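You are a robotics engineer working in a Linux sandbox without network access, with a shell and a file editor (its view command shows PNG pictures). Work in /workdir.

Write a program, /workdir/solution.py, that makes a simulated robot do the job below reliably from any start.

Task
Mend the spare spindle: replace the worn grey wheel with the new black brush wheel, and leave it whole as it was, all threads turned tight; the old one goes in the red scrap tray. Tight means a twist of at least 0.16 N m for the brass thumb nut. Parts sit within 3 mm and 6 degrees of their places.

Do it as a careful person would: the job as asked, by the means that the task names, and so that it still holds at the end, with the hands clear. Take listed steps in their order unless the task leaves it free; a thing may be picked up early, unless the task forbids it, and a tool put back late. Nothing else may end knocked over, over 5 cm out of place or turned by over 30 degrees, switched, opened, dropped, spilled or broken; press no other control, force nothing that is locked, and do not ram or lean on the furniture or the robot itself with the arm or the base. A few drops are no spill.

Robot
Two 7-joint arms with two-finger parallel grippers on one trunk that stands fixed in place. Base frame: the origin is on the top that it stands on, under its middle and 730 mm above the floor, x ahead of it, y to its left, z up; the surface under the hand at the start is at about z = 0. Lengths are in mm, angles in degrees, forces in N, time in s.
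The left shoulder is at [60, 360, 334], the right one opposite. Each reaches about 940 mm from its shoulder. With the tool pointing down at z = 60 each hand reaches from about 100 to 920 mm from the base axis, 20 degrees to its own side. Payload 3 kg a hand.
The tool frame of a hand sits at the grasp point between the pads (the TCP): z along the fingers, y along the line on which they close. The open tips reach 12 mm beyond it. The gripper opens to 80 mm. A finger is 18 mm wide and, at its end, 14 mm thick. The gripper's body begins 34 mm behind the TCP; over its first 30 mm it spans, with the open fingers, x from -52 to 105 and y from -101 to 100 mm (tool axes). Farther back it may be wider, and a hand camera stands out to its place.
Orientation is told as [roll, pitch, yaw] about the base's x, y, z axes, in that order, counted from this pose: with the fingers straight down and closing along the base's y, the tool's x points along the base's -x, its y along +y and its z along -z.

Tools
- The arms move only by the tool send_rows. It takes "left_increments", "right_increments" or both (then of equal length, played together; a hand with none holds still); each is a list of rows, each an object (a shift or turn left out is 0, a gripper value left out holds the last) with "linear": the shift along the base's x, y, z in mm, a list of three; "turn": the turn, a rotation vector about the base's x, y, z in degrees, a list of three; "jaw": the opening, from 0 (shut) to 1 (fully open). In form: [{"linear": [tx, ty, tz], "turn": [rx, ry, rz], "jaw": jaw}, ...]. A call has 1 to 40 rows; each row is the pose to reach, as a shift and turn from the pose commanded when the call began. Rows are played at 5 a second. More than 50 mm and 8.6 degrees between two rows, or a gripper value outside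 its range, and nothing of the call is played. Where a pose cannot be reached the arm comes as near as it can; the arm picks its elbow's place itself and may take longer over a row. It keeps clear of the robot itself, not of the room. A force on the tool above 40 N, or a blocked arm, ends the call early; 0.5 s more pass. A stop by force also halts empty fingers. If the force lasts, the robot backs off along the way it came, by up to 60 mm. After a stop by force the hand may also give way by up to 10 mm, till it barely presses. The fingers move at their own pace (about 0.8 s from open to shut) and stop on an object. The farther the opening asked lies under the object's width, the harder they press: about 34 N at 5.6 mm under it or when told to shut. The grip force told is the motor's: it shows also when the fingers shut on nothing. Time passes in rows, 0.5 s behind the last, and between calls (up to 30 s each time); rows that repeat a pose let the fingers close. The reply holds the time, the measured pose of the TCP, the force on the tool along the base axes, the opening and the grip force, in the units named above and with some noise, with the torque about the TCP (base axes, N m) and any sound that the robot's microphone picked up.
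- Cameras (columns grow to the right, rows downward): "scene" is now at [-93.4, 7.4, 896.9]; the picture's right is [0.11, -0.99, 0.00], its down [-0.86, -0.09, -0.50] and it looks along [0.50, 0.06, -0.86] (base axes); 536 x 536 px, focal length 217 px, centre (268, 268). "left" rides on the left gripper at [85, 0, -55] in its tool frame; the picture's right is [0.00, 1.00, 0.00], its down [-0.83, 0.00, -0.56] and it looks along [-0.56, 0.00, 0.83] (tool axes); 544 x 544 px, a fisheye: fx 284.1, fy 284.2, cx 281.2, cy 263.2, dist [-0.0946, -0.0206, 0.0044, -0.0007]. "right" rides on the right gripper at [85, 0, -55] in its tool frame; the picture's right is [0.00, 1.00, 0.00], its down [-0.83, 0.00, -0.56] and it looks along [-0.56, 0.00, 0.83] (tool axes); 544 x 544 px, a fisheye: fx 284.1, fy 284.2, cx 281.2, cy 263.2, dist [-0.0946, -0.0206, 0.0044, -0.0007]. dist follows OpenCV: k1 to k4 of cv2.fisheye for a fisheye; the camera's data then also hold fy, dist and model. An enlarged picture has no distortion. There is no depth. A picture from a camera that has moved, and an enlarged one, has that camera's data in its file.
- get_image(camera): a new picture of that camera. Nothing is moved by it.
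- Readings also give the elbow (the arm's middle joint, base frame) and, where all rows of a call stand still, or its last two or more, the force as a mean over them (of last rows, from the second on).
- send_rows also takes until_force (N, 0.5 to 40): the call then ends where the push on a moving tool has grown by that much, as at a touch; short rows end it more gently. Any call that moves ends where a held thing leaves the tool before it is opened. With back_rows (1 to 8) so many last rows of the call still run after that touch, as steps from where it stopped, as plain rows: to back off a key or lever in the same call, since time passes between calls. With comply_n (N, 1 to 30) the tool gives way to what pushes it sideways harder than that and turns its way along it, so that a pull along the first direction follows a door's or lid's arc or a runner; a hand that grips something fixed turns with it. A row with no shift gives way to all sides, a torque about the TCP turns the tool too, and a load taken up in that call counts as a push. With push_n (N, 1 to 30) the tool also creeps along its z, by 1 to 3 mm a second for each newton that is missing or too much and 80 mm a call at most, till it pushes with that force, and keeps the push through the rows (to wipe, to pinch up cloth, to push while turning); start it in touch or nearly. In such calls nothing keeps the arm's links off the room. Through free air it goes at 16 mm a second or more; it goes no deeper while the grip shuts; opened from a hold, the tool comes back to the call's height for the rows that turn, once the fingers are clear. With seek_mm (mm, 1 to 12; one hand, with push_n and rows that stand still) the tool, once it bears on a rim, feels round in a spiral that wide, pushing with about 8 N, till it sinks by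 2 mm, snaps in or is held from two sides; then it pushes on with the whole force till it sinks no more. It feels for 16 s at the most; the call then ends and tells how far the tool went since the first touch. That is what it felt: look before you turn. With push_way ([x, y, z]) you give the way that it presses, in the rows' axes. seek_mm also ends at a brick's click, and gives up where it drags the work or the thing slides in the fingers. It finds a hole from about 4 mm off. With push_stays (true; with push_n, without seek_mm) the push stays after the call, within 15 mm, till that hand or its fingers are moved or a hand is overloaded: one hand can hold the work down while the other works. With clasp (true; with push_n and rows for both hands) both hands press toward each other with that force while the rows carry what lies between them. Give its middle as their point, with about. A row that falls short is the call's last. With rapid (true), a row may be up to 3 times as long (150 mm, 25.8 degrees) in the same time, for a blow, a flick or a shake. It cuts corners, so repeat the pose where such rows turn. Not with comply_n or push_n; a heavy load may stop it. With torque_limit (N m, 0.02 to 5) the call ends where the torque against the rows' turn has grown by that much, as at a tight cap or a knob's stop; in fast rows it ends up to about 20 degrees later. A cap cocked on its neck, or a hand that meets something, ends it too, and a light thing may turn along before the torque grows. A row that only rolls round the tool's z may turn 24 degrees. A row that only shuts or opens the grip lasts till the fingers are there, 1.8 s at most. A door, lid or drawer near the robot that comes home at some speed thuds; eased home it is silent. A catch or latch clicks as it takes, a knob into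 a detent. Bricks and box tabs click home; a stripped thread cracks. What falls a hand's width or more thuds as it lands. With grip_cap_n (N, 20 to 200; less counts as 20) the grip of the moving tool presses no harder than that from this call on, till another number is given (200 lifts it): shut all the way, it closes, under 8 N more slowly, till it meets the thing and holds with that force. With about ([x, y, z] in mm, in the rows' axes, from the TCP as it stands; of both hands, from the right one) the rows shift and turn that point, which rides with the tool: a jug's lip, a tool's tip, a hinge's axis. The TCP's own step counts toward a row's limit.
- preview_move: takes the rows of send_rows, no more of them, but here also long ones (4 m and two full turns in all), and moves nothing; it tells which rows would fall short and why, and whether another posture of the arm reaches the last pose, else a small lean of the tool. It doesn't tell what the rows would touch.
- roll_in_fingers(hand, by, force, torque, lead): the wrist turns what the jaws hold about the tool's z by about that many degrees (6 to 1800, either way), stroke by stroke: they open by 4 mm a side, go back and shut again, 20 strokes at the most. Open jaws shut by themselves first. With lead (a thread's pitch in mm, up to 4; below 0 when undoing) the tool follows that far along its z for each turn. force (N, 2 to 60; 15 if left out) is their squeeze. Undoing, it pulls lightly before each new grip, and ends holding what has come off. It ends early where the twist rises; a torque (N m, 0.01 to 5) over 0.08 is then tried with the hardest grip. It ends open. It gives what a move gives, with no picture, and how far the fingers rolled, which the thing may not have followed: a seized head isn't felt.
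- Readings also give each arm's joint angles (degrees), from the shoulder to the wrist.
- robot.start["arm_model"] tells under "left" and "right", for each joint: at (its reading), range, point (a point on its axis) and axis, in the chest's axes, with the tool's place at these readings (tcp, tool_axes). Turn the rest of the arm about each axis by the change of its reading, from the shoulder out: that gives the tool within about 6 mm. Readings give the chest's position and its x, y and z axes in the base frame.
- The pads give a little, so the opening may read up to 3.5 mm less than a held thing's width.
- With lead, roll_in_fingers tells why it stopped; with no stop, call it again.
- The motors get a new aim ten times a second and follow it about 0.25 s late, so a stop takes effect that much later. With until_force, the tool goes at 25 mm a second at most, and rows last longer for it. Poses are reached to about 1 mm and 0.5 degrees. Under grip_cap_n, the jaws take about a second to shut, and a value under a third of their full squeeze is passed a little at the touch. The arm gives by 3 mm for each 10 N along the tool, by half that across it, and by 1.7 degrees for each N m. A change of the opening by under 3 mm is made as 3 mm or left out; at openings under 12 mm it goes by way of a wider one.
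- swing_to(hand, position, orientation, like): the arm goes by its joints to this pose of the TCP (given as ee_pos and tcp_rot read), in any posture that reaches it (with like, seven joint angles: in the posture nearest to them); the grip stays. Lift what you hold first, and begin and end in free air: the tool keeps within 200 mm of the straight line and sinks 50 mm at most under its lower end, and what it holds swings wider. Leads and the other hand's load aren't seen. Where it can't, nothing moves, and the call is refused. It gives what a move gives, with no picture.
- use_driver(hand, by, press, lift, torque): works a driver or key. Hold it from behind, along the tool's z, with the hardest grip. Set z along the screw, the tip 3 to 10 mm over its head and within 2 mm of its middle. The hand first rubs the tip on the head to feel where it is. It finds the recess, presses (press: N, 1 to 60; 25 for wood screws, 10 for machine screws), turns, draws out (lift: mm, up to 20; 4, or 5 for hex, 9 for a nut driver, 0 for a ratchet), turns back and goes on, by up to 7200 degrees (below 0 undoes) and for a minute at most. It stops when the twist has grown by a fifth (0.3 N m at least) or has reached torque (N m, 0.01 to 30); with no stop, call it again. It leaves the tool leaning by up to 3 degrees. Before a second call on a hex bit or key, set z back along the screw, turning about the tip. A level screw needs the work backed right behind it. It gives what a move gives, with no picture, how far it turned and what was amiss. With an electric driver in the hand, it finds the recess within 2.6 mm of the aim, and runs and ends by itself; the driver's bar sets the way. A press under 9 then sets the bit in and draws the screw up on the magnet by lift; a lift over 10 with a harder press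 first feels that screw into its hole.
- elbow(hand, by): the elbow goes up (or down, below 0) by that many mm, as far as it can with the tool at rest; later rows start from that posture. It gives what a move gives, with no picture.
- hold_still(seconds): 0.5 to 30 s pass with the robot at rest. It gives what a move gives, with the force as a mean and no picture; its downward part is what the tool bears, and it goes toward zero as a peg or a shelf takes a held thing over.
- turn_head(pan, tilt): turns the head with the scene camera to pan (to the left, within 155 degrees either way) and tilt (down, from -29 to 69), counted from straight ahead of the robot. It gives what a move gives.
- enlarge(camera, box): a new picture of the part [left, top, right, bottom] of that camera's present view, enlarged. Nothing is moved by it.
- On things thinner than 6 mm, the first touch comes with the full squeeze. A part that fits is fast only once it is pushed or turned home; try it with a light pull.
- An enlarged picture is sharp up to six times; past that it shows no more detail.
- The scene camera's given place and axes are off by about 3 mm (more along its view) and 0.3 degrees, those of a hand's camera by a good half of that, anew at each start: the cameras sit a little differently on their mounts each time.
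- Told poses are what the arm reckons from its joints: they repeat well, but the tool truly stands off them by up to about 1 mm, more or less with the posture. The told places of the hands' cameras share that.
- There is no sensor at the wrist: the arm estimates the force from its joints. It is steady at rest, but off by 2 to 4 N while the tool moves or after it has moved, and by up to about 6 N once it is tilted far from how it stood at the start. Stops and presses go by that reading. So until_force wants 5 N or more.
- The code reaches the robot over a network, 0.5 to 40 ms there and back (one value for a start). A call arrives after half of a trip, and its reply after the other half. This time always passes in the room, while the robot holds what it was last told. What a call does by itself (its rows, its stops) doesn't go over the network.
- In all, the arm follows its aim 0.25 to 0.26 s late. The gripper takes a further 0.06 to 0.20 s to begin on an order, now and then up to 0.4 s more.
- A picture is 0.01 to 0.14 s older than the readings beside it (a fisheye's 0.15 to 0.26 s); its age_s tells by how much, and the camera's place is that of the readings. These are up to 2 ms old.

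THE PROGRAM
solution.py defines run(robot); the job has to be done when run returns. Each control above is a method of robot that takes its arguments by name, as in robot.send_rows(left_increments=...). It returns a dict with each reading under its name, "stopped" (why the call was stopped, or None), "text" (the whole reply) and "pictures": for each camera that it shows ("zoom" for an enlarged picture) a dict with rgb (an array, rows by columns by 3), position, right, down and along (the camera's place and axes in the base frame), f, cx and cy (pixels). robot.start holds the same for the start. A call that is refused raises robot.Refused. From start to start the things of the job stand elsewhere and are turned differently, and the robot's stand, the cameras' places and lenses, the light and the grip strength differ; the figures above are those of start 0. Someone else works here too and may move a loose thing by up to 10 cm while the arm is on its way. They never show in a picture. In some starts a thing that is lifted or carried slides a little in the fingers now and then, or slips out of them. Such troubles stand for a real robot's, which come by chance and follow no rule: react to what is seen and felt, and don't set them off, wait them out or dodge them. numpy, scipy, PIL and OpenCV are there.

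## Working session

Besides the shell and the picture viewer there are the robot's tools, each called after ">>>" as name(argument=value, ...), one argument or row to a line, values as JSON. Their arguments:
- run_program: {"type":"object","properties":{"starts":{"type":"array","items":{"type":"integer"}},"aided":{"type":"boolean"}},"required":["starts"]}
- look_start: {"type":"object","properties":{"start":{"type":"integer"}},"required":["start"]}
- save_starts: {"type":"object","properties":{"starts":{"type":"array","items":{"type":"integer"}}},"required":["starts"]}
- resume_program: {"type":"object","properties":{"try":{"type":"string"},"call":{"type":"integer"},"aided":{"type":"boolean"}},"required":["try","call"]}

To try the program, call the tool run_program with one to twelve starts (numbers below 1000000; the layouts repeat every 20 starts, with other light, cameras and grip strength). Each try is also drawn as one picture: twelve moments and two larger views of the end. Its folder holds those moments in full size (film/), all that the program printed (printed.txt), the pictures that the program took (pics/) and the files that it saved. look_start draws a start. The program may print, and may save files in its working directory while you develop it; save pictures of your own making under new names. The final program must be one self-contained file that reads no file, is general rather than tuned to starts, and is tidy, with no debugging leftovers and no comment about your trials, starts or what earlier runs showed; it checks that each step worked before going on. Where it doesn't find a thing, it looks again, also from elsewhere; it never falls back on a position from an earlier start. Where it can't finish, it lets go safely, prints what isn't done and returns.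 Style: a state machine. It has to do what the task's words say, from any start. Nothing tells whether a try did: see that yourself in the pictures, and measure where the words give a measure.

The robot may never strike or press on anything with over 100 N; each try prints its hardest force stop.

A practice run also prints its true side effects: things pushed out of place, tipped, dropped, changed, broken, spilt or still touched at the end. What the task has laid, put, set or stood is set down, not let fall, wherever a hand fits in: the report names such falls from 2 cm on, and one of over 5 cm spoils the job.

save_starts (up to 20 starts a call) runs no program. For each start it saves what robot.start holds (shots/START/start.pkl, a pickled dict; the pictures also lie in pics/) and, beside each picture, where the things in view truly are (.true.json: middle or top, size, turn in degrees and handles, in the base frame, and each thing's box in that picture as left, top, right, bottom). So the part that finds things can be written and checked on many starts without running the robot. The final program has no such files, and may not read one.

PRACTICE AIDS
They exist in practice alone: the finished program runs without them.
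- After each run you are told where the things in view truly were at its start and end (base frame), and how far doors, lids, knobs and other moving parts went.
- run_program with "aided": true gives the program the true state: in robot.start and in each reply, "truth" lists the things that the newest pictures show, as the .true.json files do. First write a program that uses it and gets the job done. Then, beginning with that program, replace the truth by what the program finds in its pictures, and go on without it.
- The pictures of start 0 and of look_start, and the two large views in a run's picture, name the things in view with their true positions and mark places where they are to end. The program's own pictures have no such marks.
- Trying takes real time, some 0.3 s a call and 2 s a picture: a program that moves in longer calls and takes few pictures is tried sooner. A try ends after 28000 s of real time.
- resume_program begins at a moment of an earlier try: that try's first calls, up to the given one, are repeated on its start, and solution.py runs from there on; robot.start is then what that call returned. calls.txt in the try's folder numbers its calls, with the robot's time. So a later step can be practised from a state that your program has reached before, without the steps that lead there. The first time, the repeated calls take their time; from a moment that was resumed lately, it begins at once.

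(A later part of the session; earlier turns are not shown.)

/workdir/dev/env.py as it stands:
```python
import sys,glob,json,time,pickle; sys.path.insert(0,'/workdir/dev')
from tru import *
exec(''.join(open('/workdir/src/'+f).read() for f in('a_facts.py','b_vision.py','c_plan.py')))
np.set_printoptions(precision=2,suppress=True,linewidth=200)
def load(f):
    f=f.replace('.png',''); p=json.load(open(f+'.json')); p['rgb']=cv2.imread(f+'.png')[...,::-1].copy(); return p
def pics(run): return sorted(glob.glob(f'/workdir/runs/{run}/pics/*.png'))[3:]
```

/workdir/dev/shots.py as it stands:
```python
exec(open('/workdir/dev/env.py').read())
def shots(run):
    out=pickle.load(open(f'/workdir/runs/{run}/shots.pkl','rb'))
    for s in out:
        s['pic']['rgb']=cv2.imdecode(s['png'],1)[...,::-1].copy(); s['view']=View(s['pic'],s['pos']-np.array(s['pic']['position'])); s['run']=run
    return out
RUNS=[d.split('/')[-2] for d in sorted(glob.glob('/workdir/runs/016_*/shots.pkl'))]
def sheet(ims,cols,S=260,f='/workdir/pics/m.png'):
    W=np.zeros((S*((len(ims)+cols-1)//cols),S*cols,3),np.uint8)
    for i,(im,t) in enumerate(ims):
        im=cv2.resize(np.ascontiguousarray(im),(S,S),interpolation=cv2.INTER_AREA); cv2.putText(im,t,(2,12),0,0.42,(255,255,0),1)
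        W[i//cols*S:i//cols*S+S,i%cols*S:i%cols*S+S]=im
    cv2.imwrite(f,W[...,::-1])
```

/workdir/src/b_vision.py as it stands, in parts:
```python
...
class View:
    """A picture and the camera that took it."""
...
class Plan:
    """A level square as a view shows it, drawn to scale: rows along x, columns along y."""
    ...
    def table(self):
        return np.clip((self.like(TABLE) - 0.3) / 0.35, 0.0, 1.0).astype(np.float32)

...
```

>>> run_program(
  starts=[41,43,44,45,46,48],
  aided=true,
)

```text
start 41: the program ran to its end; ended at 319 s after 250 calls; force stops 0; side effects: none; picture: runs/020_start41/film.png
truly, at the start (base frame, mm): black brush wheel middle [191.0, -198.0, 15.0], turned -28.0 degrees; brown brush wheel middle [285.0, 5.0, 85.0], turned -90.0 degrees; calico mop middle [285.0, 5.0, 131.0], turned -90.0 degrees; clamp flange middle [285.0, 5.0, 151.0], turned -90.0 degrees; brass thumb nut middle [285.0, 5.0, 164.0], turned -90.0 degrees; worn grey wheel middle [285.0, 5.0, 55.0], turned -90.0 degrees; spindle scrap top [375.0, 335.0, 4.0], turned -90.0 degrees; leaflet middle [567.0, -142.0, 133.0], turned -74.0 degrees; red scrap tray middle [375.0, 335.0, 15.0], turned -90.0 degrees
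truly, at the end (base frame, mm): black brush wheel middle [191.0, -198.0, 15.0], turned -28.0 degrees; brown brush wheel middle [285.0, 5.0, 85.0], turned -90.0 degrees; calico mop middle [285.0, 5.0, 131.0], turned -90.0 degrees; clamp flange middle [285.0, 5.0, 151.0], turned -89.0 degrees; brass thumb nut middle [347.0, 55.0, 13.0], turned -65.0 degrees; worn grey wheel middle [285.0, 5.0, 55.0], turned -90.0 degrees; spindle scrap top [375.0, 335.0, 4.0], turned -90.0 degrees
park: forced slip brass thumb nut r 38
fetch: no stance reaches the place
fetch: no stance reaches the place
fetch: no stance reaches the place
fetch: no stance reaches the place
fetch: no stance reaches the place
fetch: no stance reaches the place
fetch: no stance reaches the place
fetch: no stance reaches the place
END {'nut': (29, 3), 'flange': (0, None), 'mop': (0, None)}

start 43: the program ran to its end; ended at 401 s after 321 calls; force stops 0; side effects: spindle flange is still touched; picture: runs/020_start43/film.png
truly, at the start (base frame, mm): black brush wheel middle [403.0, -383.0, 15.0], turned 179.0 degrees; brown brush wheel middle [285.0, -145.0, 85.0], turned -90.0 degrees; calico mop middle [285.0, -145.0, 131.0], turned -90.0 degrees; clamp flange middle [285.0, -145.0, 151.0], turned -90.0 degrees; brass thumb nut middle [285.0, -145.0, 164.0], turned -90.0 degrees; worn grey wheel middle [285.0, -145.0, 55.0], turned -90.0 degrees; spindle scrap top [375.0, 185.0, 4.0], turned -90.0 degrees; leaflet middle [619.0, -228.0, 133.0], turned -93.0 degrees; red scrap tray middle [375.0, 185.0, 15.0], turned -90.0 degrees
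truly, at the end (base frame, mm): black brush wheel middle [403.0, -383.0, 15.0], turned 179.0 degrees; brown brush wheel middle [285.0, -145.0, 85.0], turned -90.0 degrees; calico mop middle [285.0, -145.0, 131.0], turned -90.0 degrees; clamp flange middle [309.0, 360.0, 690.0], turned -90.0 degrees; brass thumb nut middle [405.0, -8.0, 9.0], turned 19.0 degrees; worn grey wheel middle [285.0, -145.0, 55.0], turned -90.0 degrees; spindle scrap top [375.0, 185.0, 4.0], turned -90.0 degrees
park: forced slip brass thumb nut r 108
lift_off: the clamp flange slipped out
take_off: the fingers missed the calico mop
take_off: the fingers missed the calico mop
take_off: the fingers missed the calico mop
take_off: the fingers missed the calico mop
take_off: the fingers missed the calico mop
take_off: the fingers missed the calico mop
take_off: the fingers missed the calico mop
take_off: the fingers missed the calico mop
END {'nut': (0, 1), 'flange': (62, 505), 'mop': (0, None)}

start 44: the program ran to its end; ended at 7 s after 5 calls; force stops 0; side effects: none; picture: runs/020_start44/film.png
truly, at the start (base frame, mm): black brush wheel middle [297.0, -279.0, 15.0], turned 45.0 degrees; brown brush wheel middle [285.0, -95.0, 85.0], turned -90.0 degrees; calico mop middle [285.0, -95.0, 131.0], turned -90.0 degrees; clamp flange middle [285.0, -95.0, 151.0], turned -90.0 degrees; brass thumb nut middle [285.0, -95.0, 164.0], turned -90.0 degrees; worn grey wheel middle [285.0, -95.0, 55.0], turned -90.0 degrees; spindle scrap top [375.0, 235.0, 4.0], turned -90.0 degrees; leaflet middle [612.0, -218.0, 133.0], turned -89.0 degrees
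truly, at the end (base frame, mm): black brush wheel middle [297.0, -279.0, 15.0], turned 45.0 degrees; brown brush wheel middle [285.0, -95.0, 85.0], turned -90.0 degrees; calico mop middle [285.0, -95.0, 131.0], turned -90.0 degrees; clamp flange middle [285.0, -95.0, 151.0], turned -90.0 degrees; brass thumb nut middle [285.0, -95.0, 164.0], turned -90.0 degrees; worn grey wheel middle [285.0, -95.0, 55.0], turned -90.0 degrees; spindle scrap top [375.0, 235.0, 4.0], turned -90.0 degrees
tion.py", line 1372, in survey
    (bench.far_edge, bench.left_edge, bench.right_edge), (bench.leaflet, bench.leaflet_yaw) = spot_table(whole)
                                                                                              ~~~~~~~~~~^^^^^^^
  File "solution.py", line 382, in spot_table
    scores = (table_at(feet, yaw, front) + table_at(feet, yaw, flanks)) / 2 - 1.5 * table_at(feet, yaw, face)
              ~~~~~~~~^^^^^^^^^^^^^^^^^^
  File "solution.py", line 370, in table_at
    return cv2.remap(table, cells[..., 1::-1].astype(np.float32), None, cv2.INTER_LINEAR).mean(1)
           ~~~~~~~~~^^^^^^^^^^^^^^^^^^^^^^^^^^^^^^^^^^^^^^^^^^^^^^^^^^^^^^^^^^^^^^^^^^^^^
cv2.error: OpenCV(4.12.0) /io/opencv/modules/imgproc/src/imgwarp.cpp:1713: error: (-215:Assertion failed) dst.cols < SHRT_MAX && dst.rows < SHRT_MAX && src.cols < SHRT_MAX && src.rows < SHRT_MAX in function 'remap'

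start 45: the program ran to its end; ended at 551 s after 441 calls; force stops 0; side effects: none; picture: runs/020_start45/film.png
truly, at the start (base frame, mm): black brush wheel middle [246.0, -148.0, 15.0], turned -55.0 degrees; brown brush wheel middle [235.0, 5.0, 85.0], turned -90.0 degrees; calico mop middle [235.0, 5.0, 131.0], turned -90.0 degrees; clamp flange middle [235.0, 5.0, 151.0], turned -90.0 degrees; brass thumb nut middle [235.0, 5.0, 164.0], turned -90.0 degrees; worn grey wheel middle [235.0, 5.0, 55.0], turned -90.0 degrees; spindle scrap top [325.0, 335.0, 4.0], turned -90.0 degrees; leaflet middle [462.0, -204.0, 133.0], turned -82.0 degrees; red scrap tray middle [325.0, 335.0, 15.0], turned -90.0 degrees
truly, at the end (base frame, mm): black brush wheel middle [246.0, -148.0, 15.0], turned -55.0 degrees; brown brush wheel middle [235.0, 5.0, 85.0], turned -90.0 degrees; red spacer middle [308.0, 106.0, 15.0], turned -143.0 degrees; calico mop middle [256.0, 153.0, 15.0], turned -138.0 degrees; clamp flange middle [536.0, 188.0, 5.0], turned 90.0 degrees; brass thumb nut middle [323.0, 77.0, 9.0], turned -96.0 degrees; worn grey wheel middle [235.0, 4.0, 55.0], turned -90.0 degrees; spindle scrap top [325.0, 335.0, 4.0], turned -90.0 degrees
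park: forced slip brass thumb nut r 127
park: forced edge clamp flange
park: forced slip calico mop r 116
park: forced slip red spacer r 115
fetch: no stance reaches the place
fetch: no stance reaches the place
fetch: no stance reaches the place
fetch: no stance reaches the place
fetch: no stance reaches the place
fetch: no stance reaches the place
fetch: no stance reaches the place
fetch: no stance reaches the place
END {'nut': (0, 2), 'flange': (0, 1), 'mop': (0, 1), 'spacer': (90, 8)}

start 46: the program ran to its end; ended at 283 s after 238 calls; force stops 0; side effects: spindle flange is still touched; picture: runs/020_start46/film.png
truly, at the start (base frame, mm): black brush wheel middle [307.0, -368.0, 15.0], turned 52.0 degrees; brown brush wheel middle [235.0, -195.0, 85.0], turned -90.0 degrees; calico mop middle [235.0, -195.0, 131.0], turned -90.0 degrees; clamp flange middle [235.0, -195.0, 151.0], turned -90.0 degrees; brass thumb nut middle [235.0, -195.0, 164.0], turned -90.0 degrees; worn grey wheel middle [235.0, -195.0, 55.0], turned -90.0 degrees; spindle scrap top [325.0, 135.0, 4.0], turned -90.0 degrees; leaflet middle [553.0, -374.0, 133.0], turned -90.0 degrees
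truly, at the end (base frame, mm): black brush wheel middle [307.0, -368.0, 15.0], turned 52.0 degrees; brown brush wheel middle [235.0, -195.0, 85.0], turned -90.0 degrees; calico mop middle [235.0, -195.0, 131.0], turned -90.0 degrees; clamp flange middle [309.0, 360.0, 691.0], turned -90.0 degrees; brass thumb nut middle [314.0, -142.0, 9.0], turned -89.0 degrees; worn grey wheel middle [235.0, -195.0, 55.0], turned -90.0 degrees; spindle scrap top [325.0, 135.0, 4.0], turned -90.0 degrees
park: forced slip brass thumb nut r 118
park: forced slip clamp flange r 49
take_off: the fingers missed the calico mop
take_off: the fingers missed the calico mop
take_off: the fingers missed the calico mop
take_off: the fingers missed the calico mop
take_off: the fingers missed the calico mop
take_off: the fingers missed the calico mop
take_off: the fingers missed the calico mop
take_off: the fingers missed the calico mop
END {'nut': (0, 0), 'flange': (62, 559), 'mop': (0, None)}

start 48: the program ran to its end; ended at 338 s after 252 calls; force stops 0; side effects: none; picture: runs/020_start48/film.png
truly, at the start (base frame, mm): black brush wheel middle [275.0, -321.0, 15.0], turned 13.0 degrees; brown brush wheel middle [235.0, -45.0, 85.0], turned -90.0 degrees; calico mop middle [235.0, -45.0, 131.0], turned -90.0 degrees; clamp flange middle [235.0, -45.0, 151.0], turned -90.0 degrees; brass thumb nut middle [235.0, -45.0, 164.0], turned -90.0 degrees; worn grey wheel middle [235.0, -45.0, 55.0], turned -90.0 degrees; spindle scrap top [325.0, 285.0, 4.0], turned -90.0 degrees; leaflet middle [562.0, -111.0, 133.0], turned -91.0 degrees; red scrap tray middle [325.0, 285.0, 15.0], turned -90.0 degrees
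truly, at the end (base frame, mm): black brush wheel middle [275.0, -321.0, 15.0], turned 13.0 degrees; brown brush wheel middle [235.0, -45.0, 85.0], turned -90.0 degrees; red spacer middle [235.0, -45.0, 108.0], turned -90.0 degrees; calico mop middle [230.0, 94.0, 15.0], turned 50.0 degrees; clamp flange middle [531.0, 265.0, 5.0], turned 105.0 degrees; brass thumb nut middle [325.0, -88.0, 9.0], turned 112.0 degrees; worn grey wheel middle [235.0, -45.0, 55.0], turned -90.0 degrees; spindle scrap top [325.0, 285.0, 4.0], turned -90.0 degrees
park: forced slip brass thumb nut r 61
park: forced edge clamp flange
park: forced slip calico mop r 88
examine: the calico mop lies upside down
examine: the calico mop lies upside down
END {'nut': (0, 0), 'flange': (0, 0), 'mop': (180, 1), 'spacer': (0, None)}
```

```bash
cd /workdir && grep -n 'slipped out' runs/020_start43/log.txt; awk '/== take_off clamp/{f=1} f' runs/020_start43/log.txt | head -48 | cut -c1-200; echo; awk '/forced slip clamp/{f=1} f' runs/020_start46/log.txt | head -24 | cut -c1-200
```

```text
156:!! lift_off: the clamp flange slipped out
== take_off clamp flange t=258 call 186
  #188 261s send l  p [369.0, -130.0, 340.3] F [1.4, 0.7, -2.3] w 80.1 ff 0.1  
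  #189 267s swin l  p [288.6, -145.7, 339.9] F [3.8, 0.4, 0.2] w 80.1 ff 0.1 ('q', [49, 18, 4, 97, 35, 96, 47], 'dq', 5) 
  #191 268s send l  p [288.8, -145.7, 220.0] F [3.5, -1.8, 1.3] w 80.1 ff 0.0  
  #192 269s send l  p [288.0, -145.1, 188.2] F [3.2, -0.8, 2.3] w 80.1 ff 0.1  
  #193 270s send l {'until_force': 12.0} p [287.9, -145.6, 162.2] F [2.7, -0.5, 2.7] w 80.1 ff 0.2  
  #194 272s send l  p [287.9, -145.6, 162.4] F [2.8, -0.7, 2.7] w 46.8 ff 31.1  
== lift_off clamp flange t=272 call 194
  #195 274s send l {'until_force': 14.0} p [288.4, -145.5, 180.3] F [4.1, -1.0, -0.1] w 28.8 ff 0.0  stopped in row 5 (left hand): the held thing left the tool; the commanded pose is now the measured 
!! lift_off: the clamp flange slipped out
== recover clamp flange t=274 call 195
  #196 275s send l  p [288.2, -145.1, 180.5] F [5.4, 0.4, 0.7] w 80.1 ff 0.1  
  #197 277s send l {'until_force': 14.0} p [288.4, -145.8, 210.2] F [3.2, 0.0, -1.7] w 80.1 ff 0.1  
  #198 278s send l  p [288.1, -145.4, 220.2] F [3.0, 0.0, 0.0] w 80.1 ff 0.0  
!! TRUTH clamp flange [285.0, -145.0, 151.0] tilt 0 [146.0, 155.0] hand [ 288.1 -145.4  220.2]
== search clamp flange t=278 call 199
  #202 281s send l  p [288.2, -145.2, 340.2] F [3.6, 1.4, 1.4] w 80.1 ff 0.0  
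  #203 282s swin l  p [288.4, -145.5, 340.3] F [4.1, 1.1, 2.0] w 80.1 ff 0.0 ('q', [50, 18, 3, 97, 35, 97, 47], 'dq', 4) 
  #205 283s send l  p [288.0, -145.9, 219.6] F [4.0, 0.1, 3.4] w 80.1 ff 0.0  
    spot_part #207 clamp flange 0.56 [ 285.4 -145.2  155. ] err [ 0.4 -0.2  0. ] tilt 0 0.1s
    spot_part #207 clamp flange 0.67 [ 286.1 -146.6  173. ] err [ 1.1 -1.6 18. ] tilt 0 0.1s
    spot_part #207 clamp flange 0.50 [ 285.4 -144.5  143. ] err [  0.4   0.5 -12. ] tilt 0 0.1s
== examine clamp flange t=284 call 207
  #209 286s send l  p [288.7, -145.5, 340.0] F [2.3, -2.4, -0.1] w 80.1 ff 0.0  
  #210 287s swin l  p [302.6, -146.1, 339.3] F [2.8, -1.8, -0.3] w 80.1 ff 0.0 ('q', [56, 9, 2, 105, 20, 80, 52], 'dq', 3) 
  #212 288s send l  p [302.3, -146.1, 219.9] F [2.7, -0.8, -0.4] w 80.1 ff 0.0  
  #216 291s send l  p [366.9, -148.2, 219.4] F [1.0, -1.6, -0.1] w 80.1 ff 0.2  
  #220 294s send l  p [367.7, -187.2, 220.3] F [2.2, 0.3, -0.6] w 80.1 ff 0.0  
!! fit_pose #222 clamp flange 0.78 [ 285.6 -144.8  150.7] tilt 4 bearing -34 true ([285.0, -145.0, 151.0], 0)
== take_off calico mop t=295 call 222
  #224 298s send l  p [367.2, -186.5, 340.0] F [1.3, -0.2, -0.7] w 80.1 ff 0.0  
  #225 299s swin l  p [288.3, -145.8, 340.4] F [5.3, -0.5, 1.4] w 80.1 ff 0.1 ('q', [52, 17, 1, 98, 36, 96, 47], 'dq', 2) 
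  #227 300s send l  p [288.5, -146.1, 220.0] F [2.0, -1.4, -0.3] w 80.1 ff 0.1  
  #228 301s send l  p [287.9, -145.5, 188.6] F [4.8, -1.7, 1.8] w 80.1 ff 0.2  
  #229 303s send l {'until_force': 12.0} p [287.7, -145.2, 150.1] F [3.1, -1.6, 2.2] w 80.1 ff 0.0  
  #230 305s send l  p [287.6, -145.3, 150.1] F [3.1, -1.8, 2.4] w 47.1 ff 30.1  
!! take_off: the fingers missed the calico mop
== recover calico mop t=305 call 230
  #231 306s send l  p [287.6, -145.3, 150.1] F [3.2, -1.7, 2.4] w 80.1 ff 0.1  
  #232 309s send l {'until_force': 14.0} p [288.0, -144.7, 210.2] F [3.8, 0.2, 0.7] w 80.1 ff 0.0  
  #233 310s send l  p [288.0, -144.9, 219.8] F [4.4, 0.4, 0.4] w 80.1 ff 0.0  
!! TRUTH calico mop [285.0, -145.0, 131.0] tilt 0 [116.0, 146.0] hand [ 288.  -144.9  219.8]
== take_off calico mop t=310 call 234
  #236 311s send l  p [288.0, -144.7, 340.4] F [3.5, -0.1, 0.1] w 80.1 ff 0.0  
  #237 312s swin l  p [288.1, -145.7, 340.0] F [3.6, 0.0, 0.7] w 80.1 ff 0.0 ('q', [51, 17, 2, 98, 35, 96, 47], 'dq', 3) 
  #239 313s send l  p [288.6, -145.9, 220.1] F [3.6, -2.3, 1.7] w 80.1 ff 0.1  
  #240 314s send l  p [287.7, -145.2, 187.6] F [1.4, -1.3, 1.6] w 80.1 ff 0.0  
  #241 316s send l {'until_force': 12.0} p [287.6, -145.6, 150.8] F [5.2, -1.1, 0.4] w 80.1 ff 0.1  

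!! park: forced slip clamp flange r 49
== recover clamp flange t=159 call 114
  #115 160s send l  p [298.0, -151.4, 220.1] F [0.9, 0.2, 1.2] w 79.8 ff 0.1  
!! TRUTH clamp flange [235.0, -194.0, 151.0] tilt 0 [146.0, 155.0] hand [ 298.  -151.4  220.1]
== search clamp flange t=160 call 116
  #119 164s send l  p [298.0, -151.2, 340.4] F [1.2, -0.5, -1.3] w 79.8 ff 0.2  
  #120 165s swin l  p [237.4, -195.8, 340.5] F [1.8, 1.3, 0.4] w 79.8 ff 0.1 ('q', [60, 20, -1, 95, 39, 94, 52], 'dq', 0) 
  #122 166s send l  p [237.3, -195.9, 220.3] F [0.9, 0.8, 0.0] w 79.8 ff 0.0  
    spot_part #124 clamp flange 0.57 [ 234.8 -194.4  155. ] err [-0.2 -0.4  0. ] tilt 0 0.1s
    spot_part #124 clamp flange 0.63 [ 234.1 -195.8  173. ] err [-0.9 -1.8 18. ] tilt 0 0.1s
    spot_part #124 clamp flange 0.52 [ 234.8 -194.4  143. ] err [ -0.2  -0.4 -12. ] tilt 0 0.1s
== examine clamp flange t=167 call 124
  #126 169s send l  p [237.2, -195.2, 340.2] F [1.1, -0.5, -0.8] w 79.8 ff 0.0  
  #127 170s swin l  p [250.6, -195.4, 340.5] F [1.0, 0.9, -0.8] w 79.8 ff 0.1 ('q', [64, 12, 1, 101, 22, 78, 58], 'dq', 1) 
  #129 171s send l  p [250.6, -195.8, 219.8] F [1.5, -0.2, 1.2] w 79.8 ff 0.0  
  #133 174s send l  p [314.9, -194.3, 220.6] F [-0.3, -0.6, -0.1] w 79.8 ff 0.0  
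  #137 177s send l  p [315.1, -155.8, 220.2] F [0.3, -0.4, -0.9] w 79.8 ff 0.1  
!! fit_pose #139 clamp flange 0.84 [ 234.5 -194.9  152.2] tilt 1 bearing 75 true ([235.0, -194.0, 151.0], 0)
== take_off calico mop t=178 call 139
  #141 181s send l  p [314.9, -155.5, 340.6] F [1.3, 0.2, -0.3] w 79.8 ff 0.0  
  #142 182s swin l  p [236.6, -195.6, 340.1] F [2.0, 0.6, -1.5] w 79.8 ff 0.0 ('q', [60, 20, 0, 95, 39, 94, 51], 'dq', 1) 
  #144 183s send l  p [237.1, -195.2, 220.0] F [1.7, 0.5, 0.6] w 79.8 ff 0.1  
  #145 184s send l  p [237.3, -195.1, 188.6] F [0.0, 0.5, 1.1] w 79.8 ff 0.1  
  #146 186s send l {'until_force': 12.0} p [237.6, -194.8, 150.6] F [0.5, -1.5, 1.3] w 79.8 ff 0.0  
```

```bash
cd /workdir && grep -h 'fit_pose\|forced\|^== fetch' runs/020_start4[1358]/log.txt | cut -c1-170 | awk '!s[substr($0,1,12) substr($0,20,18)]++ || /forced/' | head -50; ls runs/020_start44/pics
```

```text
!! park: forced slip brass thumb nut r 38
!! fit_pose #111 brass thumb nut 1.18 [346.6  56.   14.7] tilt 28 bearing -4 true ([347.0, 55.0, 13.0], 29)
== fetch brass thumb nut t=163 call 111
== fetch brass thumb nut t=185 call 130
!! fit_pose #149 brass thumb nut 1.20 [346.   56.1  14. ] tilt 29 bearing -1 true ([347.0, 55.0, 13.0], 29)
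== fetch brass thumb nut t=206 call 149
!! fit_pose #168 brass thumb nut 1.23 [346.4  56.   14. ] tilt 28 bearing -1 true ([347.0, 55.0, 13.0], 29)
== fetch brass thumb nut t=226 call 168
!! fit_pose #187 brass thumb nut 1.25 [346.7  55.8  15. ] tilt 28 bearing -1 true ([347.0, 55.0, 13.0], 29)
== fetch brass thumb nut t=248 call 187
!! fit_pose #206 brass thumb nut 1.21 [346.3  55.8  13.9] tilt 29 bearing -2 true ([347.0, 55.0, 13.0], 29)
== fetch brass thumb nut t=269 call 206
== fetch brass thumb nut t=289 call 225
!! fit_pose #244 brass thumb nut 1.26 [346.4  56.2  14. ] tilt 27 bearing -3 true ([347.0, 55.0, 13.0], 29)
== fetch brass thumb nut t=310 call 244
!! park: forced slip brass thumb nut r 108
!! fit_pose #102 brass thumb nut 1.65 [307.1 -25.4   8.3] tilt 180 bearing -156 true ([306.0, -25.0, 9.0], 180)
== fetch brass thumb nut t=146 call 102
!! fit_pose #144 brass thumb nut 1.03 [397.   11.2  18.3] tilt 90 bearing 140 true ([396.0, 11.0, 18.0], 90)
== fetch brass thumb nut t=204 call 144
!! fit_pose #186 brass thumb nut 1.31 [406.2  -7.9   8.8] tilt 2 bearing -58 true ([405.0, -8.0, 9.0], 0)
!! fit_pose #222 clamp flange 0.78 [ 285.6 -144.8  150.7] tilt 4 bearing -34 true ([285.0, -145.0, 151.0], 0)
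!! park: forced slip brass thumb nut r 127
!! fit_pose #102 brass thumb nut 1.15 [321.9  74.4   7.9] tilt 3 bearing 122 true ([323.0, 75.0, 9.0], 0)
!! park: forced edge clamp flange
!! fit_pose #150 clamp flange 0.64 [349.  101.   24.7] tilt 90 bearing -171 true ([350.0, 100.0, 24.0], 90)
== fetch clamp flange t=198 call 150
!! fit_pose #194 clamp flange 0.96 [535.9 186.3   4.4] tilt 2 bearing 82 true ([536.0, 188.0, 5.0], 0)
!! park: forced slip calico mop r 116
!! fit_pose #227 calico mop 1.12 [276.9  92.5  25.8] tilt 17 bearing 117 true ([277.0, 93.0, 27.0], 15)
== fetch calico mop t=296 call 227
!! fit_pose #268 calico mop 1.45 [257.1 153.1  13.1] tilt 1 bearing -2 true ([256.0, 153.0, 15.0], 0)
!! park: forced slip red spacer r 115
!! fit_pose #302 red spacer 0.65 [308.3 106.4  10.5] tilt 87 bearing -53 true ([308.0, 106.0, 15.0], 90)
== fetch red spacer t=404 call 302
!! fit_pose #321 red spacer 0.70 [307.6 105.8  11.4] tilt 87 bearing -52 true ([308.0, 106.0, 15.0], 90)
== fetch red spacer t=423 call 321
!! fit_pose #340 red spacer 0.66 [307.7 105.2  13.4] tilt 90 bearing 127 true ([308.0, 106.0, 15.0], 90)
== fetch red spacer t=443 call 340
!! fit_pose #359 red spacer 0.62 [307.9 105.   13.7] tilt 92 bearing 129 true ([308.0, 106.0, 15.0], 90)
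== fetch red spacer t=463 call 359
!! fit_pose #378 red spacer 0.65 [307.8 106.1  11.1] tilt 87 bearing -53 true ([308.0, 106.0, 15.0], 90)
== fetch red spacer t=483 call 378
== fetch red spacer t=503 call 397
!! fit_pose #416 red spacer 0.67 [307.9 105.3  12.4] tilt 90 bearing 127 true ([308.0, 106.0, 15.0], 90)
== fetch red spacer t=523 call 416
!! fit_pose #435 red spacer 0.69 [307.7 105.2  14. ] tilt 91 bearing 129 true ([308.0, 106.0, 15.0], 90)
== fetch red spacer t=543 call 435
!! park: forced slip brass thumb nut r 61
!! fit_pose #107 brass thumb nut 1.32 [325.6 -88.    8. ] tilt 1 bearing 70 true ([325.0, -88.0, 9.0], 0)
000_left.json
000_left.png
000_right.json
000_right.png
000_scene.json
000_scene.png
006_scene.json
006_scene.png
```

```bash
cd /workdir && cat > /tmp/v.py <<'EOF'
exec(open('/workdir/dev/shots.py').read())
p=load('runs/020_start44/pics/006_scene.png'); v=View(p)
plan = Plan(v, np.array([400.0, -100.0, 0.0]), 850.0, 5.0)
t=plan.table()
sheet([(p['rgb'],'pic'),(np.exp(plan.logs).clip(0,255).astype(np.uint8)[::-1,::-1],'plan'),((np.dstack([t]*3)*255).astype(np.uint8)[::-1,::-1],'table')],3,440)
EOF
python3 /tmp/v.py; grep -n "def spot_table" -A12 src/b_vision.py
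```

```text
181:def spot_table(view):
182-    """The table's far, left and right edges, and the leaflet's foot and yaw (None if it is not seen)."""
183-    plan = Plan(view, np.array([400.0, -100.0, 0.0]), 850.0, 5.0)
184-    table = plan.table()
185-    pieces, _ = ndimage.label(ndimage.binary_opening(table > 0.5, iterations=2))
186-    sizes = np.bincount(pieces.ravel())
187-    top = plan.points[(sizes[pieces] > 0.25 * sizes[1:].max()) & (pieces > 0)]
188-    ahead = top[top[:, 0] > 250.0]
189-    edges = np.quantile(ahead[:, 0], 0.998), np.quantile(ahead[:, 1], 0.998), np.quantile(ahead[:, 1], 0.002)
190-
191-    def table_at(feet, yaw, spots):
192-        """How much table shows at spots given as (back from the foot, across, up)."""
193-        points = at(feet, 0.0)[:, None] + np.array(spots) @ np.array([heading(yaw), heading(yaw + 90.0), UP])
```

View /workdir/pics/m.png

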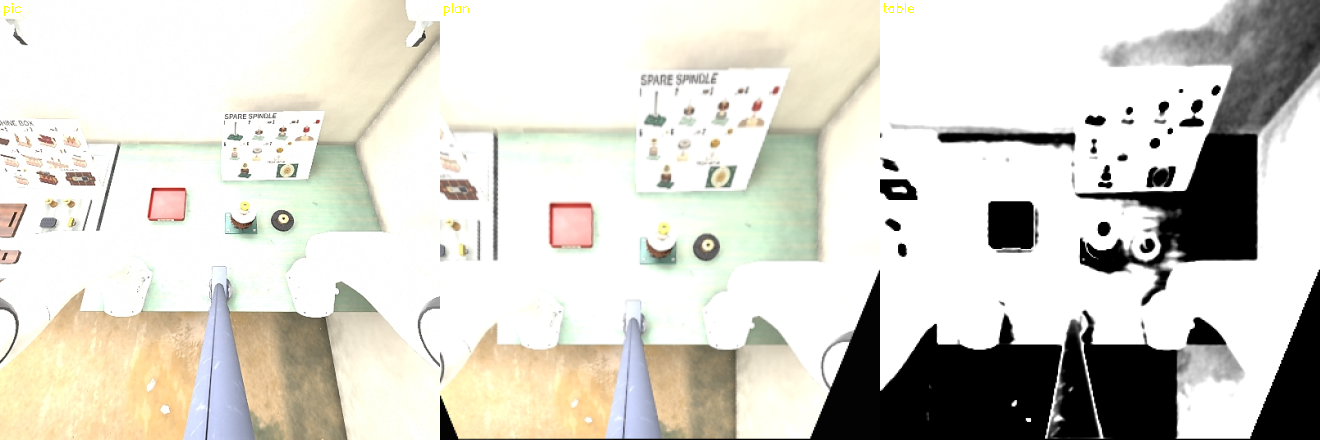

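>>> save_starts(
  starts=[44,100,101,102,103,104,105,106,107,108,109,110,111,112,113,114,115,116,117,118],
)

```text
shots/44: start.pkl, pics/000_scene.true.json, pics/000_right.true.json, pics/000_left.true.json
shots/100: start.pkl, pics/000_scene.true.json, pics/000_right.true.json, pics/000_left.true.json
shots/101: start.pkl, pics/000_scene.true.json, pics/000_right.true.json, pics/000_left.true.json
shots/102: start.pkl, pics/000_scene.true.json, pics/000_right.true.json, pics/000_left.true.json
shots/103: start.pkl, pics/000_scene.true.json, pics/000_right.true.json, pics/000_left.true.json
shots/104: start.pkl, pics/000_scene.true.json, pics/000_right.true.json, pics/000_left.true.json
shots/105: start.pkl, pics/000_scene.true.json, pics/000_right.true.json, pics/000_left.true.json
shots/106: start.pkl, pics/000_scene.true.json, pics/000_right.true.json, pics/000_left.true.json
shots/107: start.pkl, pics/000_scene.true.json, pics/000_right.true.json, pics/000_left.true.json
shots/108: start.pkl, pics/000_scene.true.json, pics/000_right.true.json, pics/000_left.true.json
shots/109: start.pkl, pics/000_scene.true.json, pics/000_right.true.json, pics/000_left.true.json
shots/110: start.pkl, pics/000_scene.true.json, pics/000_right.true.json, pics/000_left.true.json
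shots/111: start.pkl, pics/000_scene.true.json, pics/000_right.true.json, pics/000_left.true.json
shots/112: start.pkl, pics/000_scene.true.json, pics/000_right.true.json, pics/000_left.true.json
shots/113: start.pkl, pics/000_scene.true.json, pics/000_right.true.json, pics/000_left.true.json
shots/114: start.pkl, pics/000_scene.true.json, pics/000_right.true.json, pics/000_left.true.json
shots/115: start.pkl, pics/000_scene.true.json, pics/000_right.true.json, pics/000_left.true.json
shots/116: start.pkl, pics/000_scene.true.json, pics/000_right.true.json, pics/000_left.true.json
shots/117: start.pkl, pics/000_scene.true.json, pics/000_right.true.json, pics/000_left.true.json
shots/118: start.pkl, pics/000_scene.true.json, pics/000_right.true.json, pics/000_left.true.json
```

>>> save_starts(
  starts=[119,120,121,122,123,124,125,126,127,128,129,130,131,132,133,134,135,136,137,138],
)

```text
shots/119: start.pkl, pics/000_scene.true.json, pics/000_right.true.json, pics/000_left.true.json
shots/120: start.pkl, pics/000_scene.true.json, pics/000_right.true.json, pics/000_left.true.json
shots/121: start.pkl, pics/000_scene.true.json, pics/000_right.true.json, pics/000_left.true.json
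shots/122: start.pkl, pics/000_scene.true.json, pics/000_right.true.json, pics/000_left.true.json
shots/123: start.pkl, pics/000_scene.true.json, pics/000_right.true.json, pics/000_left.true.json
shots/124: start.pkl, pics/000_scene.true.json, pics/000_right.true.json, pics/000_left.true.json
shots/125: start.pkl, pics/000_scene.true.json, pics/000_right.true.json, pics/000_left.true.json
shots/126: start.pkl, pics/000_scene.true.json, pics/000_right.true.json, pics/000_left.true.json
shots/127: start.pkl, pics/000_scene.true.json, pics/000_right.true.json, pics/000_left.true.json
shots/128: start.pkl, pics/000_scene.true.json, pics/000_right.true.json, pics/000_left.true.json
shots/129: start.pkl, pics/000_scene.true.json, pics/000_right.true.json, pics/000_left.true.json
shots/130: start.pkl, pics/000_scene.true.json, pics/000_right.true.json, pics/000_left.true.json
shots/131: start.pkl, pics/000_scene.true.json, pics/000_right.true.json, pics/000_left.true.json
shots/132: start.pkl, pics/000_scene.true.json, pics/000_right.true.json, pics/000_left.true.json
shots/133: start.pkl, pics/000_scene.true.json, pics/000_right.true.json, pics/000_left.true.json
shots/134: start.pkl, pics/000_scene.true.json, pics/000_right.true.json, pics/000_left.true.json
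shots/135: start.pkl, pics/000_scene.true.json, pics/000_right.true.json, pics/000_left.true.json
shots/136: start.pkl, pics/000_scene.true.json, pics/000_right.true.json, pics/000_left.true.json
shots/137: start.pkl, pics/000_scene.true.json, pics/000_right.true.json, pics/000_left.true.json
shots/138: start.pkl, pics/000_scene.true.json, pics/000_right.true.json, pics/000_left.true.json
```

>>> save_starts(
  starts=[139,140,141,142,143,144,145,146,147,148,149,150,151,152,153,154,155,156,157,158],
)

```text
shots/139: start.pkl, pics/000_scene.true.json, pics/000_right.true.json, pics/000_left.true.json
shots/140: start.pkl, pics/000_scene.true.json, pics/000_right.true.json, pics/000_left.true.json
shots/141: start.pkl, pics/000_scene.true.json, pics/000_right.true.json, pics/000_left.true.json
shots/142: start.pkl, pics/000_scene.true.json, pics/000_right.true.json, pics/000_left.true.json
shots/143: start.pkl, pics/000_scene.true.json, pics/000_right.true.json, pics/000_left.true.json
shots/144: start.pkl, pics/000_scene.true.json, pics/000_right.true.json, pics/000_left.true.json
shots/145: start.pkl, pics/000_scene.true.json, pics/000_right.true.json, pics/000_left.true.json
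shots/146: start.pkl, pics/000_scene.true.json, pics/000_right.true.json, pics/000_left.true.json
shots/147: start.pkl, pics/000_scene.true.json, pics/000_right.true.json, pics/000_left.true.json
shots/148: start.pkl, pics/000_scene.true.json, pics/000_right.true.json, pics/000_left.true.json
shots/149: start.pkl, pics/000_scene.true.json, pics/000_right.true.json, pics/000_left.true.json
shots/150: start.pkl, pics/000_scene.true.json, pics/000_right.true.json, pics/000_left.true.json
shots/151: start.pkl, pics/000_scene.true.json, pics/000_right.true.json, pics/000_left.true.json
shots/152: start.pkl, pics/000_scene.true.json, pics/000_right.true.json, pics/000_left.true.json
shots/153: start.pkl, pics/000_scene.true.json, pics/000_right.true.json, pics/000_left.true.json
shots/154: start.pkl, pics/000_scene.true.json, pics/000_right.true.json, pics/000_left.true.json
shots/155: start.pkl, pics/000_scene.true.json, pics/000_right.true.json, pics/000_left.true.json
shots/156: start.pkl, pics/000_scene.true.json, pics/000_right.true.json, pics/000_left.true.json
shots/157: start.pkl, pics/000_scene.true.json, pics/000_right.true.json, pics/000_left.true.json
shots/158: start.pkl, pics/000_scene.true.json, pics/000_right.true.json, pics/000_left.true.json
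```

>>> save_starts(
  starts=[159,160,161,162,163,164,165,166,167,168,169,170,171,172,173,174,175,176,177,178],
)

```text
shots/159: start.pkl, pics/000_scene.true.json, pics/000_right.true.json, pics/000_left.true.json
shots/160: start.pkl, pics/000_scene.true.json, pics/000_right.true.json, pics/000_left.true.json
shots/161: start.pkl, pics/000_scene.true.json, pics/000_right.true.json, pics/000_left.true.json
shots/162: start.pkl, pics/000_scene.true.json, pics/000_right.true.json, pics/000_left.true.json
shots/163: start.pkl, pics/000_scene.true.json, pics/000_right.true.json, pics/000_left.true.json
shots/164: start.pkl, pics/000_scene.true.json, pics/000_right.true.json, pics/000_left.true.json
shots/165: start.pkl, pics/000_scene.true.json, pics/000_right.true.json, pics/000_left.true.json
shots/166: start.pkl, pics/000_scene.true.json, pics/000_right.true.json, pics/000_left.true.json
shots/167: start.pkl, pics/000_scene.true.json, pics/000_right.true.json, pics/000_left.true.json
shots/168: start.pkl, pics/000_scene.true.json, pics/000_right.true.json, pics/000_left.true.json
shots/169: start.pkl, pics/000_scene.true.json, pics/000_right.true.json, pics/000_left.true.json
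shots/170: start.pkl, pics/000_scene.true.json, pics/000_right.true.json, pics/000_left.true.json
shots/171: start.pkl, pics/000_scene.true.json, pics/000_right.true.json, pics/000_left.true.json
shots/172: start.pkl, pics/000_scene.true.json, pics/000_right.true.json, pics/000_left.true.json
shots/173: start.pkl, pics/000_scene.true.json, pics/000_right.true.json, pics/000_left.true.json
shots/174: start.pkl, pics/000_scene.true.json, pics/000_right.true.json, pics/000_left.true.json
shots/175: start.pkl, pics/000_scene.true.json, pics/000_right.true.json, pics/000_left.true.json
shots/176: start.pkl, pics/000_scene.true.json, pics/000_right.true.json, pics/000_left.true.json
shots/177: start.pkl, pics/000_scene.true.json, pics/000_right.true.json, pics/000_left.true.json
shots/178: start.pkl, pics/000_scene.true.json, pics/000_right.true.json, pics/000_left.true.json
```

>>> save_starts(
  starts=[179,180,181,182,183,184,185,186,187,188,189,190,191,192,193,194,195,196,197,198],
)

```text
shots/179: start.pkl, pics/000_scene.true.json, pics/000_right.true.json, pics/000_left.true.json
shots/180: start.pkl, pics/000_scene.true.json, pics/000_right.true.json, pics/000_left.true.json
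shots/181: start.pkl, pics/000_scene.true.json, pics/000_right.true.json, pics/000_left.true.json
shots/182: start.pkl, pics/000_scene.true.json, pics/000_right.true.json, pics/000_left.true.json
shots/183: start.pkl, pics/000_scene.true.json, pics/000_right.true.json, pics/000_left.true.json
shots/184: start.pkl, pics/000_scene.true.json, pics/000_right.true.json, pics/000_left.true.json
shots/185: start.pkl, pics/000_scene.true.json, pics/000_right.true.json, pics/000_left.true.json
shots/186: start.pkl, pics/000_scene.true.json, pics/000_right.true.json, pics/000_left.true.json
shots/187: start.pkl, pics/000_scene.true.json, pics/000_right.true.json, pics/000_left.true.json
shots/188: start.pkl, pics/000_scene.true.json, pics/000_right.true.json, pics/000_left.true.json
shots/189: start.pkl, pics/000_scene.true.json, pics/000_right.true.json, pics/000_left.true.json
shots/190: start.pkl, pics/000_scene.true.json, pics/000_right.true.json, pics/000_left.true.json
shots/191: start.pkl, pics/000_scene.true.json, pics/000_right.true.json, pics/000_left.true.json
shots/192: start.pkl, pics/000_scene.true.json, pics/000_right.true.json, pics/000_left.true.json
shots/193: start.pkl, pics/000_scene.true.json, pics/000_right.true.json, pics/000_left.true.json
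shots/194: start.pkl, pics/000_scene.true.json, pics/000_right.true.json, pics/000_left.true.json
shots/195: start.pkl, pics/000_scene.true.json, pics/000_right.true.json, pics/000_left.true.json
shots/196: start.pkl, pics/000_scene.true.json, pics/000_right.true.json, pics/000_left.true.json
shots/197: start.pkl, pics/000_scene.true.json, pics/000_right.true.json, pics/000_left.true.json
shots/198: start.pkl, pics/000_scene.true.json, pics/000_right.true.json, pics/000_left.true.json
```

```bash
cd /workdir; ls; wc -l src/*; cat dev/build.sh; cat src/a_facts*
```

```text
dev
pics
runs
shots
solution.py
src
start0
  174 src/a_facts.py
  319 src/b_vision.py
  351 src/c_plan.py
  211 src/d_hand.py
  699 src/e_job.py
 1754 total
#!/bin/bash
cd /workdir; cat src/[a-z]_*.py > solution.py
if [ "$1" = dbg ]; then cat dev/dbg.py >> solution.py; fi
python3 -c "import ast;ast.parse(open('solution.py').read())" && wc -l solution.py
"""Mend the spare spindle: the worn grey wheel goes in the scrap tray, the black one takes its place.

Lengths are in mm, angles in degrees, forces in N, and places in the robot's base frame.
"""
import itertools
from collections import Counter
from dataclasses import dataclass, field
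from functools import cached_property

import cv2
import numpy as np
from scipy import ndimage, optimize, signal
from scipy.spatial.distance import cdist
from scipy.spatial.transform import Rotation


# ---------------------------------------------------------------------------- the things of the job

@dataclass(frozen=True)
class Colour:
    """A colour as logarithms of red/green, blue/green and brightness, less those of the table."""
    mean: tuple
    spread: tuple
    glares: bool = False


TABLE = Colour((0.0, 0.0, 0.0), (0.06, 0.08, 2.0))
BRASS = Colour((0.33, -0.85, 0.1), (0.2, 0.42, 1.0), glares=True)
STEEL = Colour((0.12, 0.13, 0.6), (0.08, 0.1, 0.9), glares=True)
ZINC = Colour((0.15, 0.08, 0.2), (0.08, 0.1, 0.5), glares=True)
WOOD = Colour((0.34, -0.21, 0.22), (0.1, 0.13, 0.5), glares=True)
CALICO = Colour((0.15, 0.04, 0.48), (0.08, 0.1, 0.35), glares=True)
RED = Colour((0.64, 0.1, -0.18), (0.25, 0.15, 0.6))
BROWN_BRISTLE = Colour((0.58, -0.2, -0.8), (0.18, 0.18, 0.5))
GREY_BRISTLE = Colour((0.16, 0.07, -0.38), (0.1, 0.12, 0.45))
BLACK_BRISTLE = Colour((0.14, 0.12, -1.05), (0.12, 0.15, 0.4))

LEAN = 47.0                         # leaning so far, the hand's body passes beside the shaft
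LEANS = (0.0, 25.0, 50.0, -30.0)    # at these, the hand's body clears the table
DISC_RADIUS, BOSS_RADIUS, BORE_RADIUS, HUB_HEIGHT = 49.0, 12.0, 6.5, 12.0


@dataclass(frozen=True)
class Part:
    """A round part with a bore. The fingers hold its hub. Under that, a wheel has a disc and the nut a boss."""
    name: str
    height: float
    hub: float          # radius
    hub_colour: Colour
    grip: float         # height of the TCP over the part's top while it is held
    lean: float = LEAN
    disc_colour: Colour = None
    boss: bool = False

    @property
    def radius(self):
        return DISC_RADIUS if self.disc_colour else self.hub

    @property
    def reversible(self):
        return not (self.disc_colour or self.boss)

    @property
    def hub_height(self):
        return self.height if self.reversible else HUB_HEIGHT

    @property
    def bodies(self):
        """Its cylinders from the top down: radius, colour, and the depths of their faces under the top."""
        bodies = [(self.hub, self.hub_colour, 0.0, self.hub_height)]
        if self.boss:
            bodies.append((BOSS_RADIUS, self.hub_colour, HUB_HEIGHT, self.height))
        if self.disc_colour:
            bodies.append((DISC_RADIUS, self.disc_colour, HUB_HEIGHT, self.height))
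            bodies.append((self.hub, self.hub_colour, self.height, self.height))
        return bodies


NUT = Part('brass thumb nut', 17.0, 17.55, BRASS, -3.0, lean=0.0, boss=True)
FLANGE = Part('clamp flange', 9.0, 24.0, STEEL, 7.5)
MOP = Part('calico mop', 30.0, 21.0, WOOD, 4.5, disc_colour=CALICO)
SPACER = Part('red spacer', 16.0, 15.0, RED, 3.0)
BROWN = Part('brown brush wheel', 30.0, 21.0, WOOD, 4.5, disc_colour=BROWN_BRISTLE)
GREY = Part('worn grey wheel', 30.0, 21.0, ZINC, 4.5, disc_colour=GREY_BRISTLE)
BLACK = Part('black brush wheel', 30.0, 21.0, WOOD, 4.5, disc_colour=BLACK_BRISTLE)
AS_FOUND = [GREY, BROWN, SPACER, MOP, FLANGE, NUT]
MENDED = [BLACK, BROWN, SPACER, MOP, FLANGE, NUT]

SHOULDER_Z, SHAFT_TIP_Z, SHAFT_RADIUS, NUT_TOP_Z, PITCH = 40.0, 166.0, 6.0, 172.6, 1.5
PLATE_HALF, PLATE_HEIGHT = (55.0, 75.0), 16.0
TRAY_HALF, TRAY_HEIGHT, TRAY_FLOOR = 80.0, 30.0, 4.0
LEAFLET_HALF, LEAFLET_DEPTH, LEAFLET_HEIGHT, LEAFLET_SLANT = 210.0, 193.0, 265.0, 134.0

HOVER = 45.0            # over a grip, for a last look
CARRY_Z = 220.0         # a held part clears the shaft
SWING_Z = 340.0         # a swinging hand clears everything on the table


class Trouble(Exception):
    """A step did not work out as it should."""


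class DeadEnd(Trouble):
    """A trouble that trying again will not cure."""


def seated_top(part):
    """Height of a part's top when it sits on the spindle."""
    if part is NUT:
        return NUT_TOP_Z
    order = AS_FOUND if part is GREY else MENDED
    return SHOULDER_Z + sum(other.height for other in order[:order.index(part) + 1])


# ---------------------------------------------------------------------------- geometry

UP = np.array([0.0, 0.0, 1.0])
FINGERS_DOWN = np.diag([-1.0, 1.0, -1.0])


def at(xy, z):
    """Points from their places on the table and their heights."""
    xy = np.asarray(xy, float)[..., :2]
    z = np.asarray(z, float)[..., None]
    shape = np.broadcast_shapes(xy.shape[:-1], z.shape[:-1])
    return np.concatenate([np.broadcast_to(xy, shape + (2,)), np.broadcast_to(z, shape + (1,))], -1)


def heading(angle):
    """Level unit vectors."""
    angle = np.radians(angle)
    return np.stack([np.cos(angle), np.sin(angle), np.zeros_like(angle)], -1)


def tool_axes(azimuth, lean):
    """Tool axes, as columns, with the camera's side toward azimuth and the fingers leaning that way."""
    ahead, lean = heading(azimuth), np.radians(lean)
    z = ahead * np.sin(lean) - UP * np.cos(lean)
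    x = ahead * np.cos(lean) + UP * np.sin(lean)
    return np.stack([x, np.cross(z, x), z], -1)


def about_up(angle):
    """The matrix of a turn round the upright."""
    return Rotation.from_euler('z', angle, degrees=True).as_matrix()


def turn_between(start, end):
    """Rotation vectors, in degrees about the base's axes."""
    change = end @ np.swapaxes(start, -1, -2)
    return Rotation.from_matrix(change.reshape(-1, 3, 3)).as_rotvec(degrees=True).reshape(change.shape[:-1])


def grip_place(xy, azimuth, lean):
    """Where the TCP stands when the lowest corner of the pads is abreast of an axis at xy."""
    return np.asarray(xy)[..., :2] - 2.5 * lean / LEAN * heading(azimuth)[..., :2]


def lowest_grip(lean):
    """The height of the TCP at which the fingertips just clear the table."""
    return 1.5 + 12.0 * np.cos(np.radians(lean)) + 9.0 * abs(np.sin(np.radians(lean)))


def bearing(vector):
    return np.degrees(np.arctan2(vector[1], vector[0]))


def length(vectors):
    return np.linalg.norm(vectors, axis=-1)


def wrapped(angle):
    return (angle + 180.0) % 360.0 - 180.0
```

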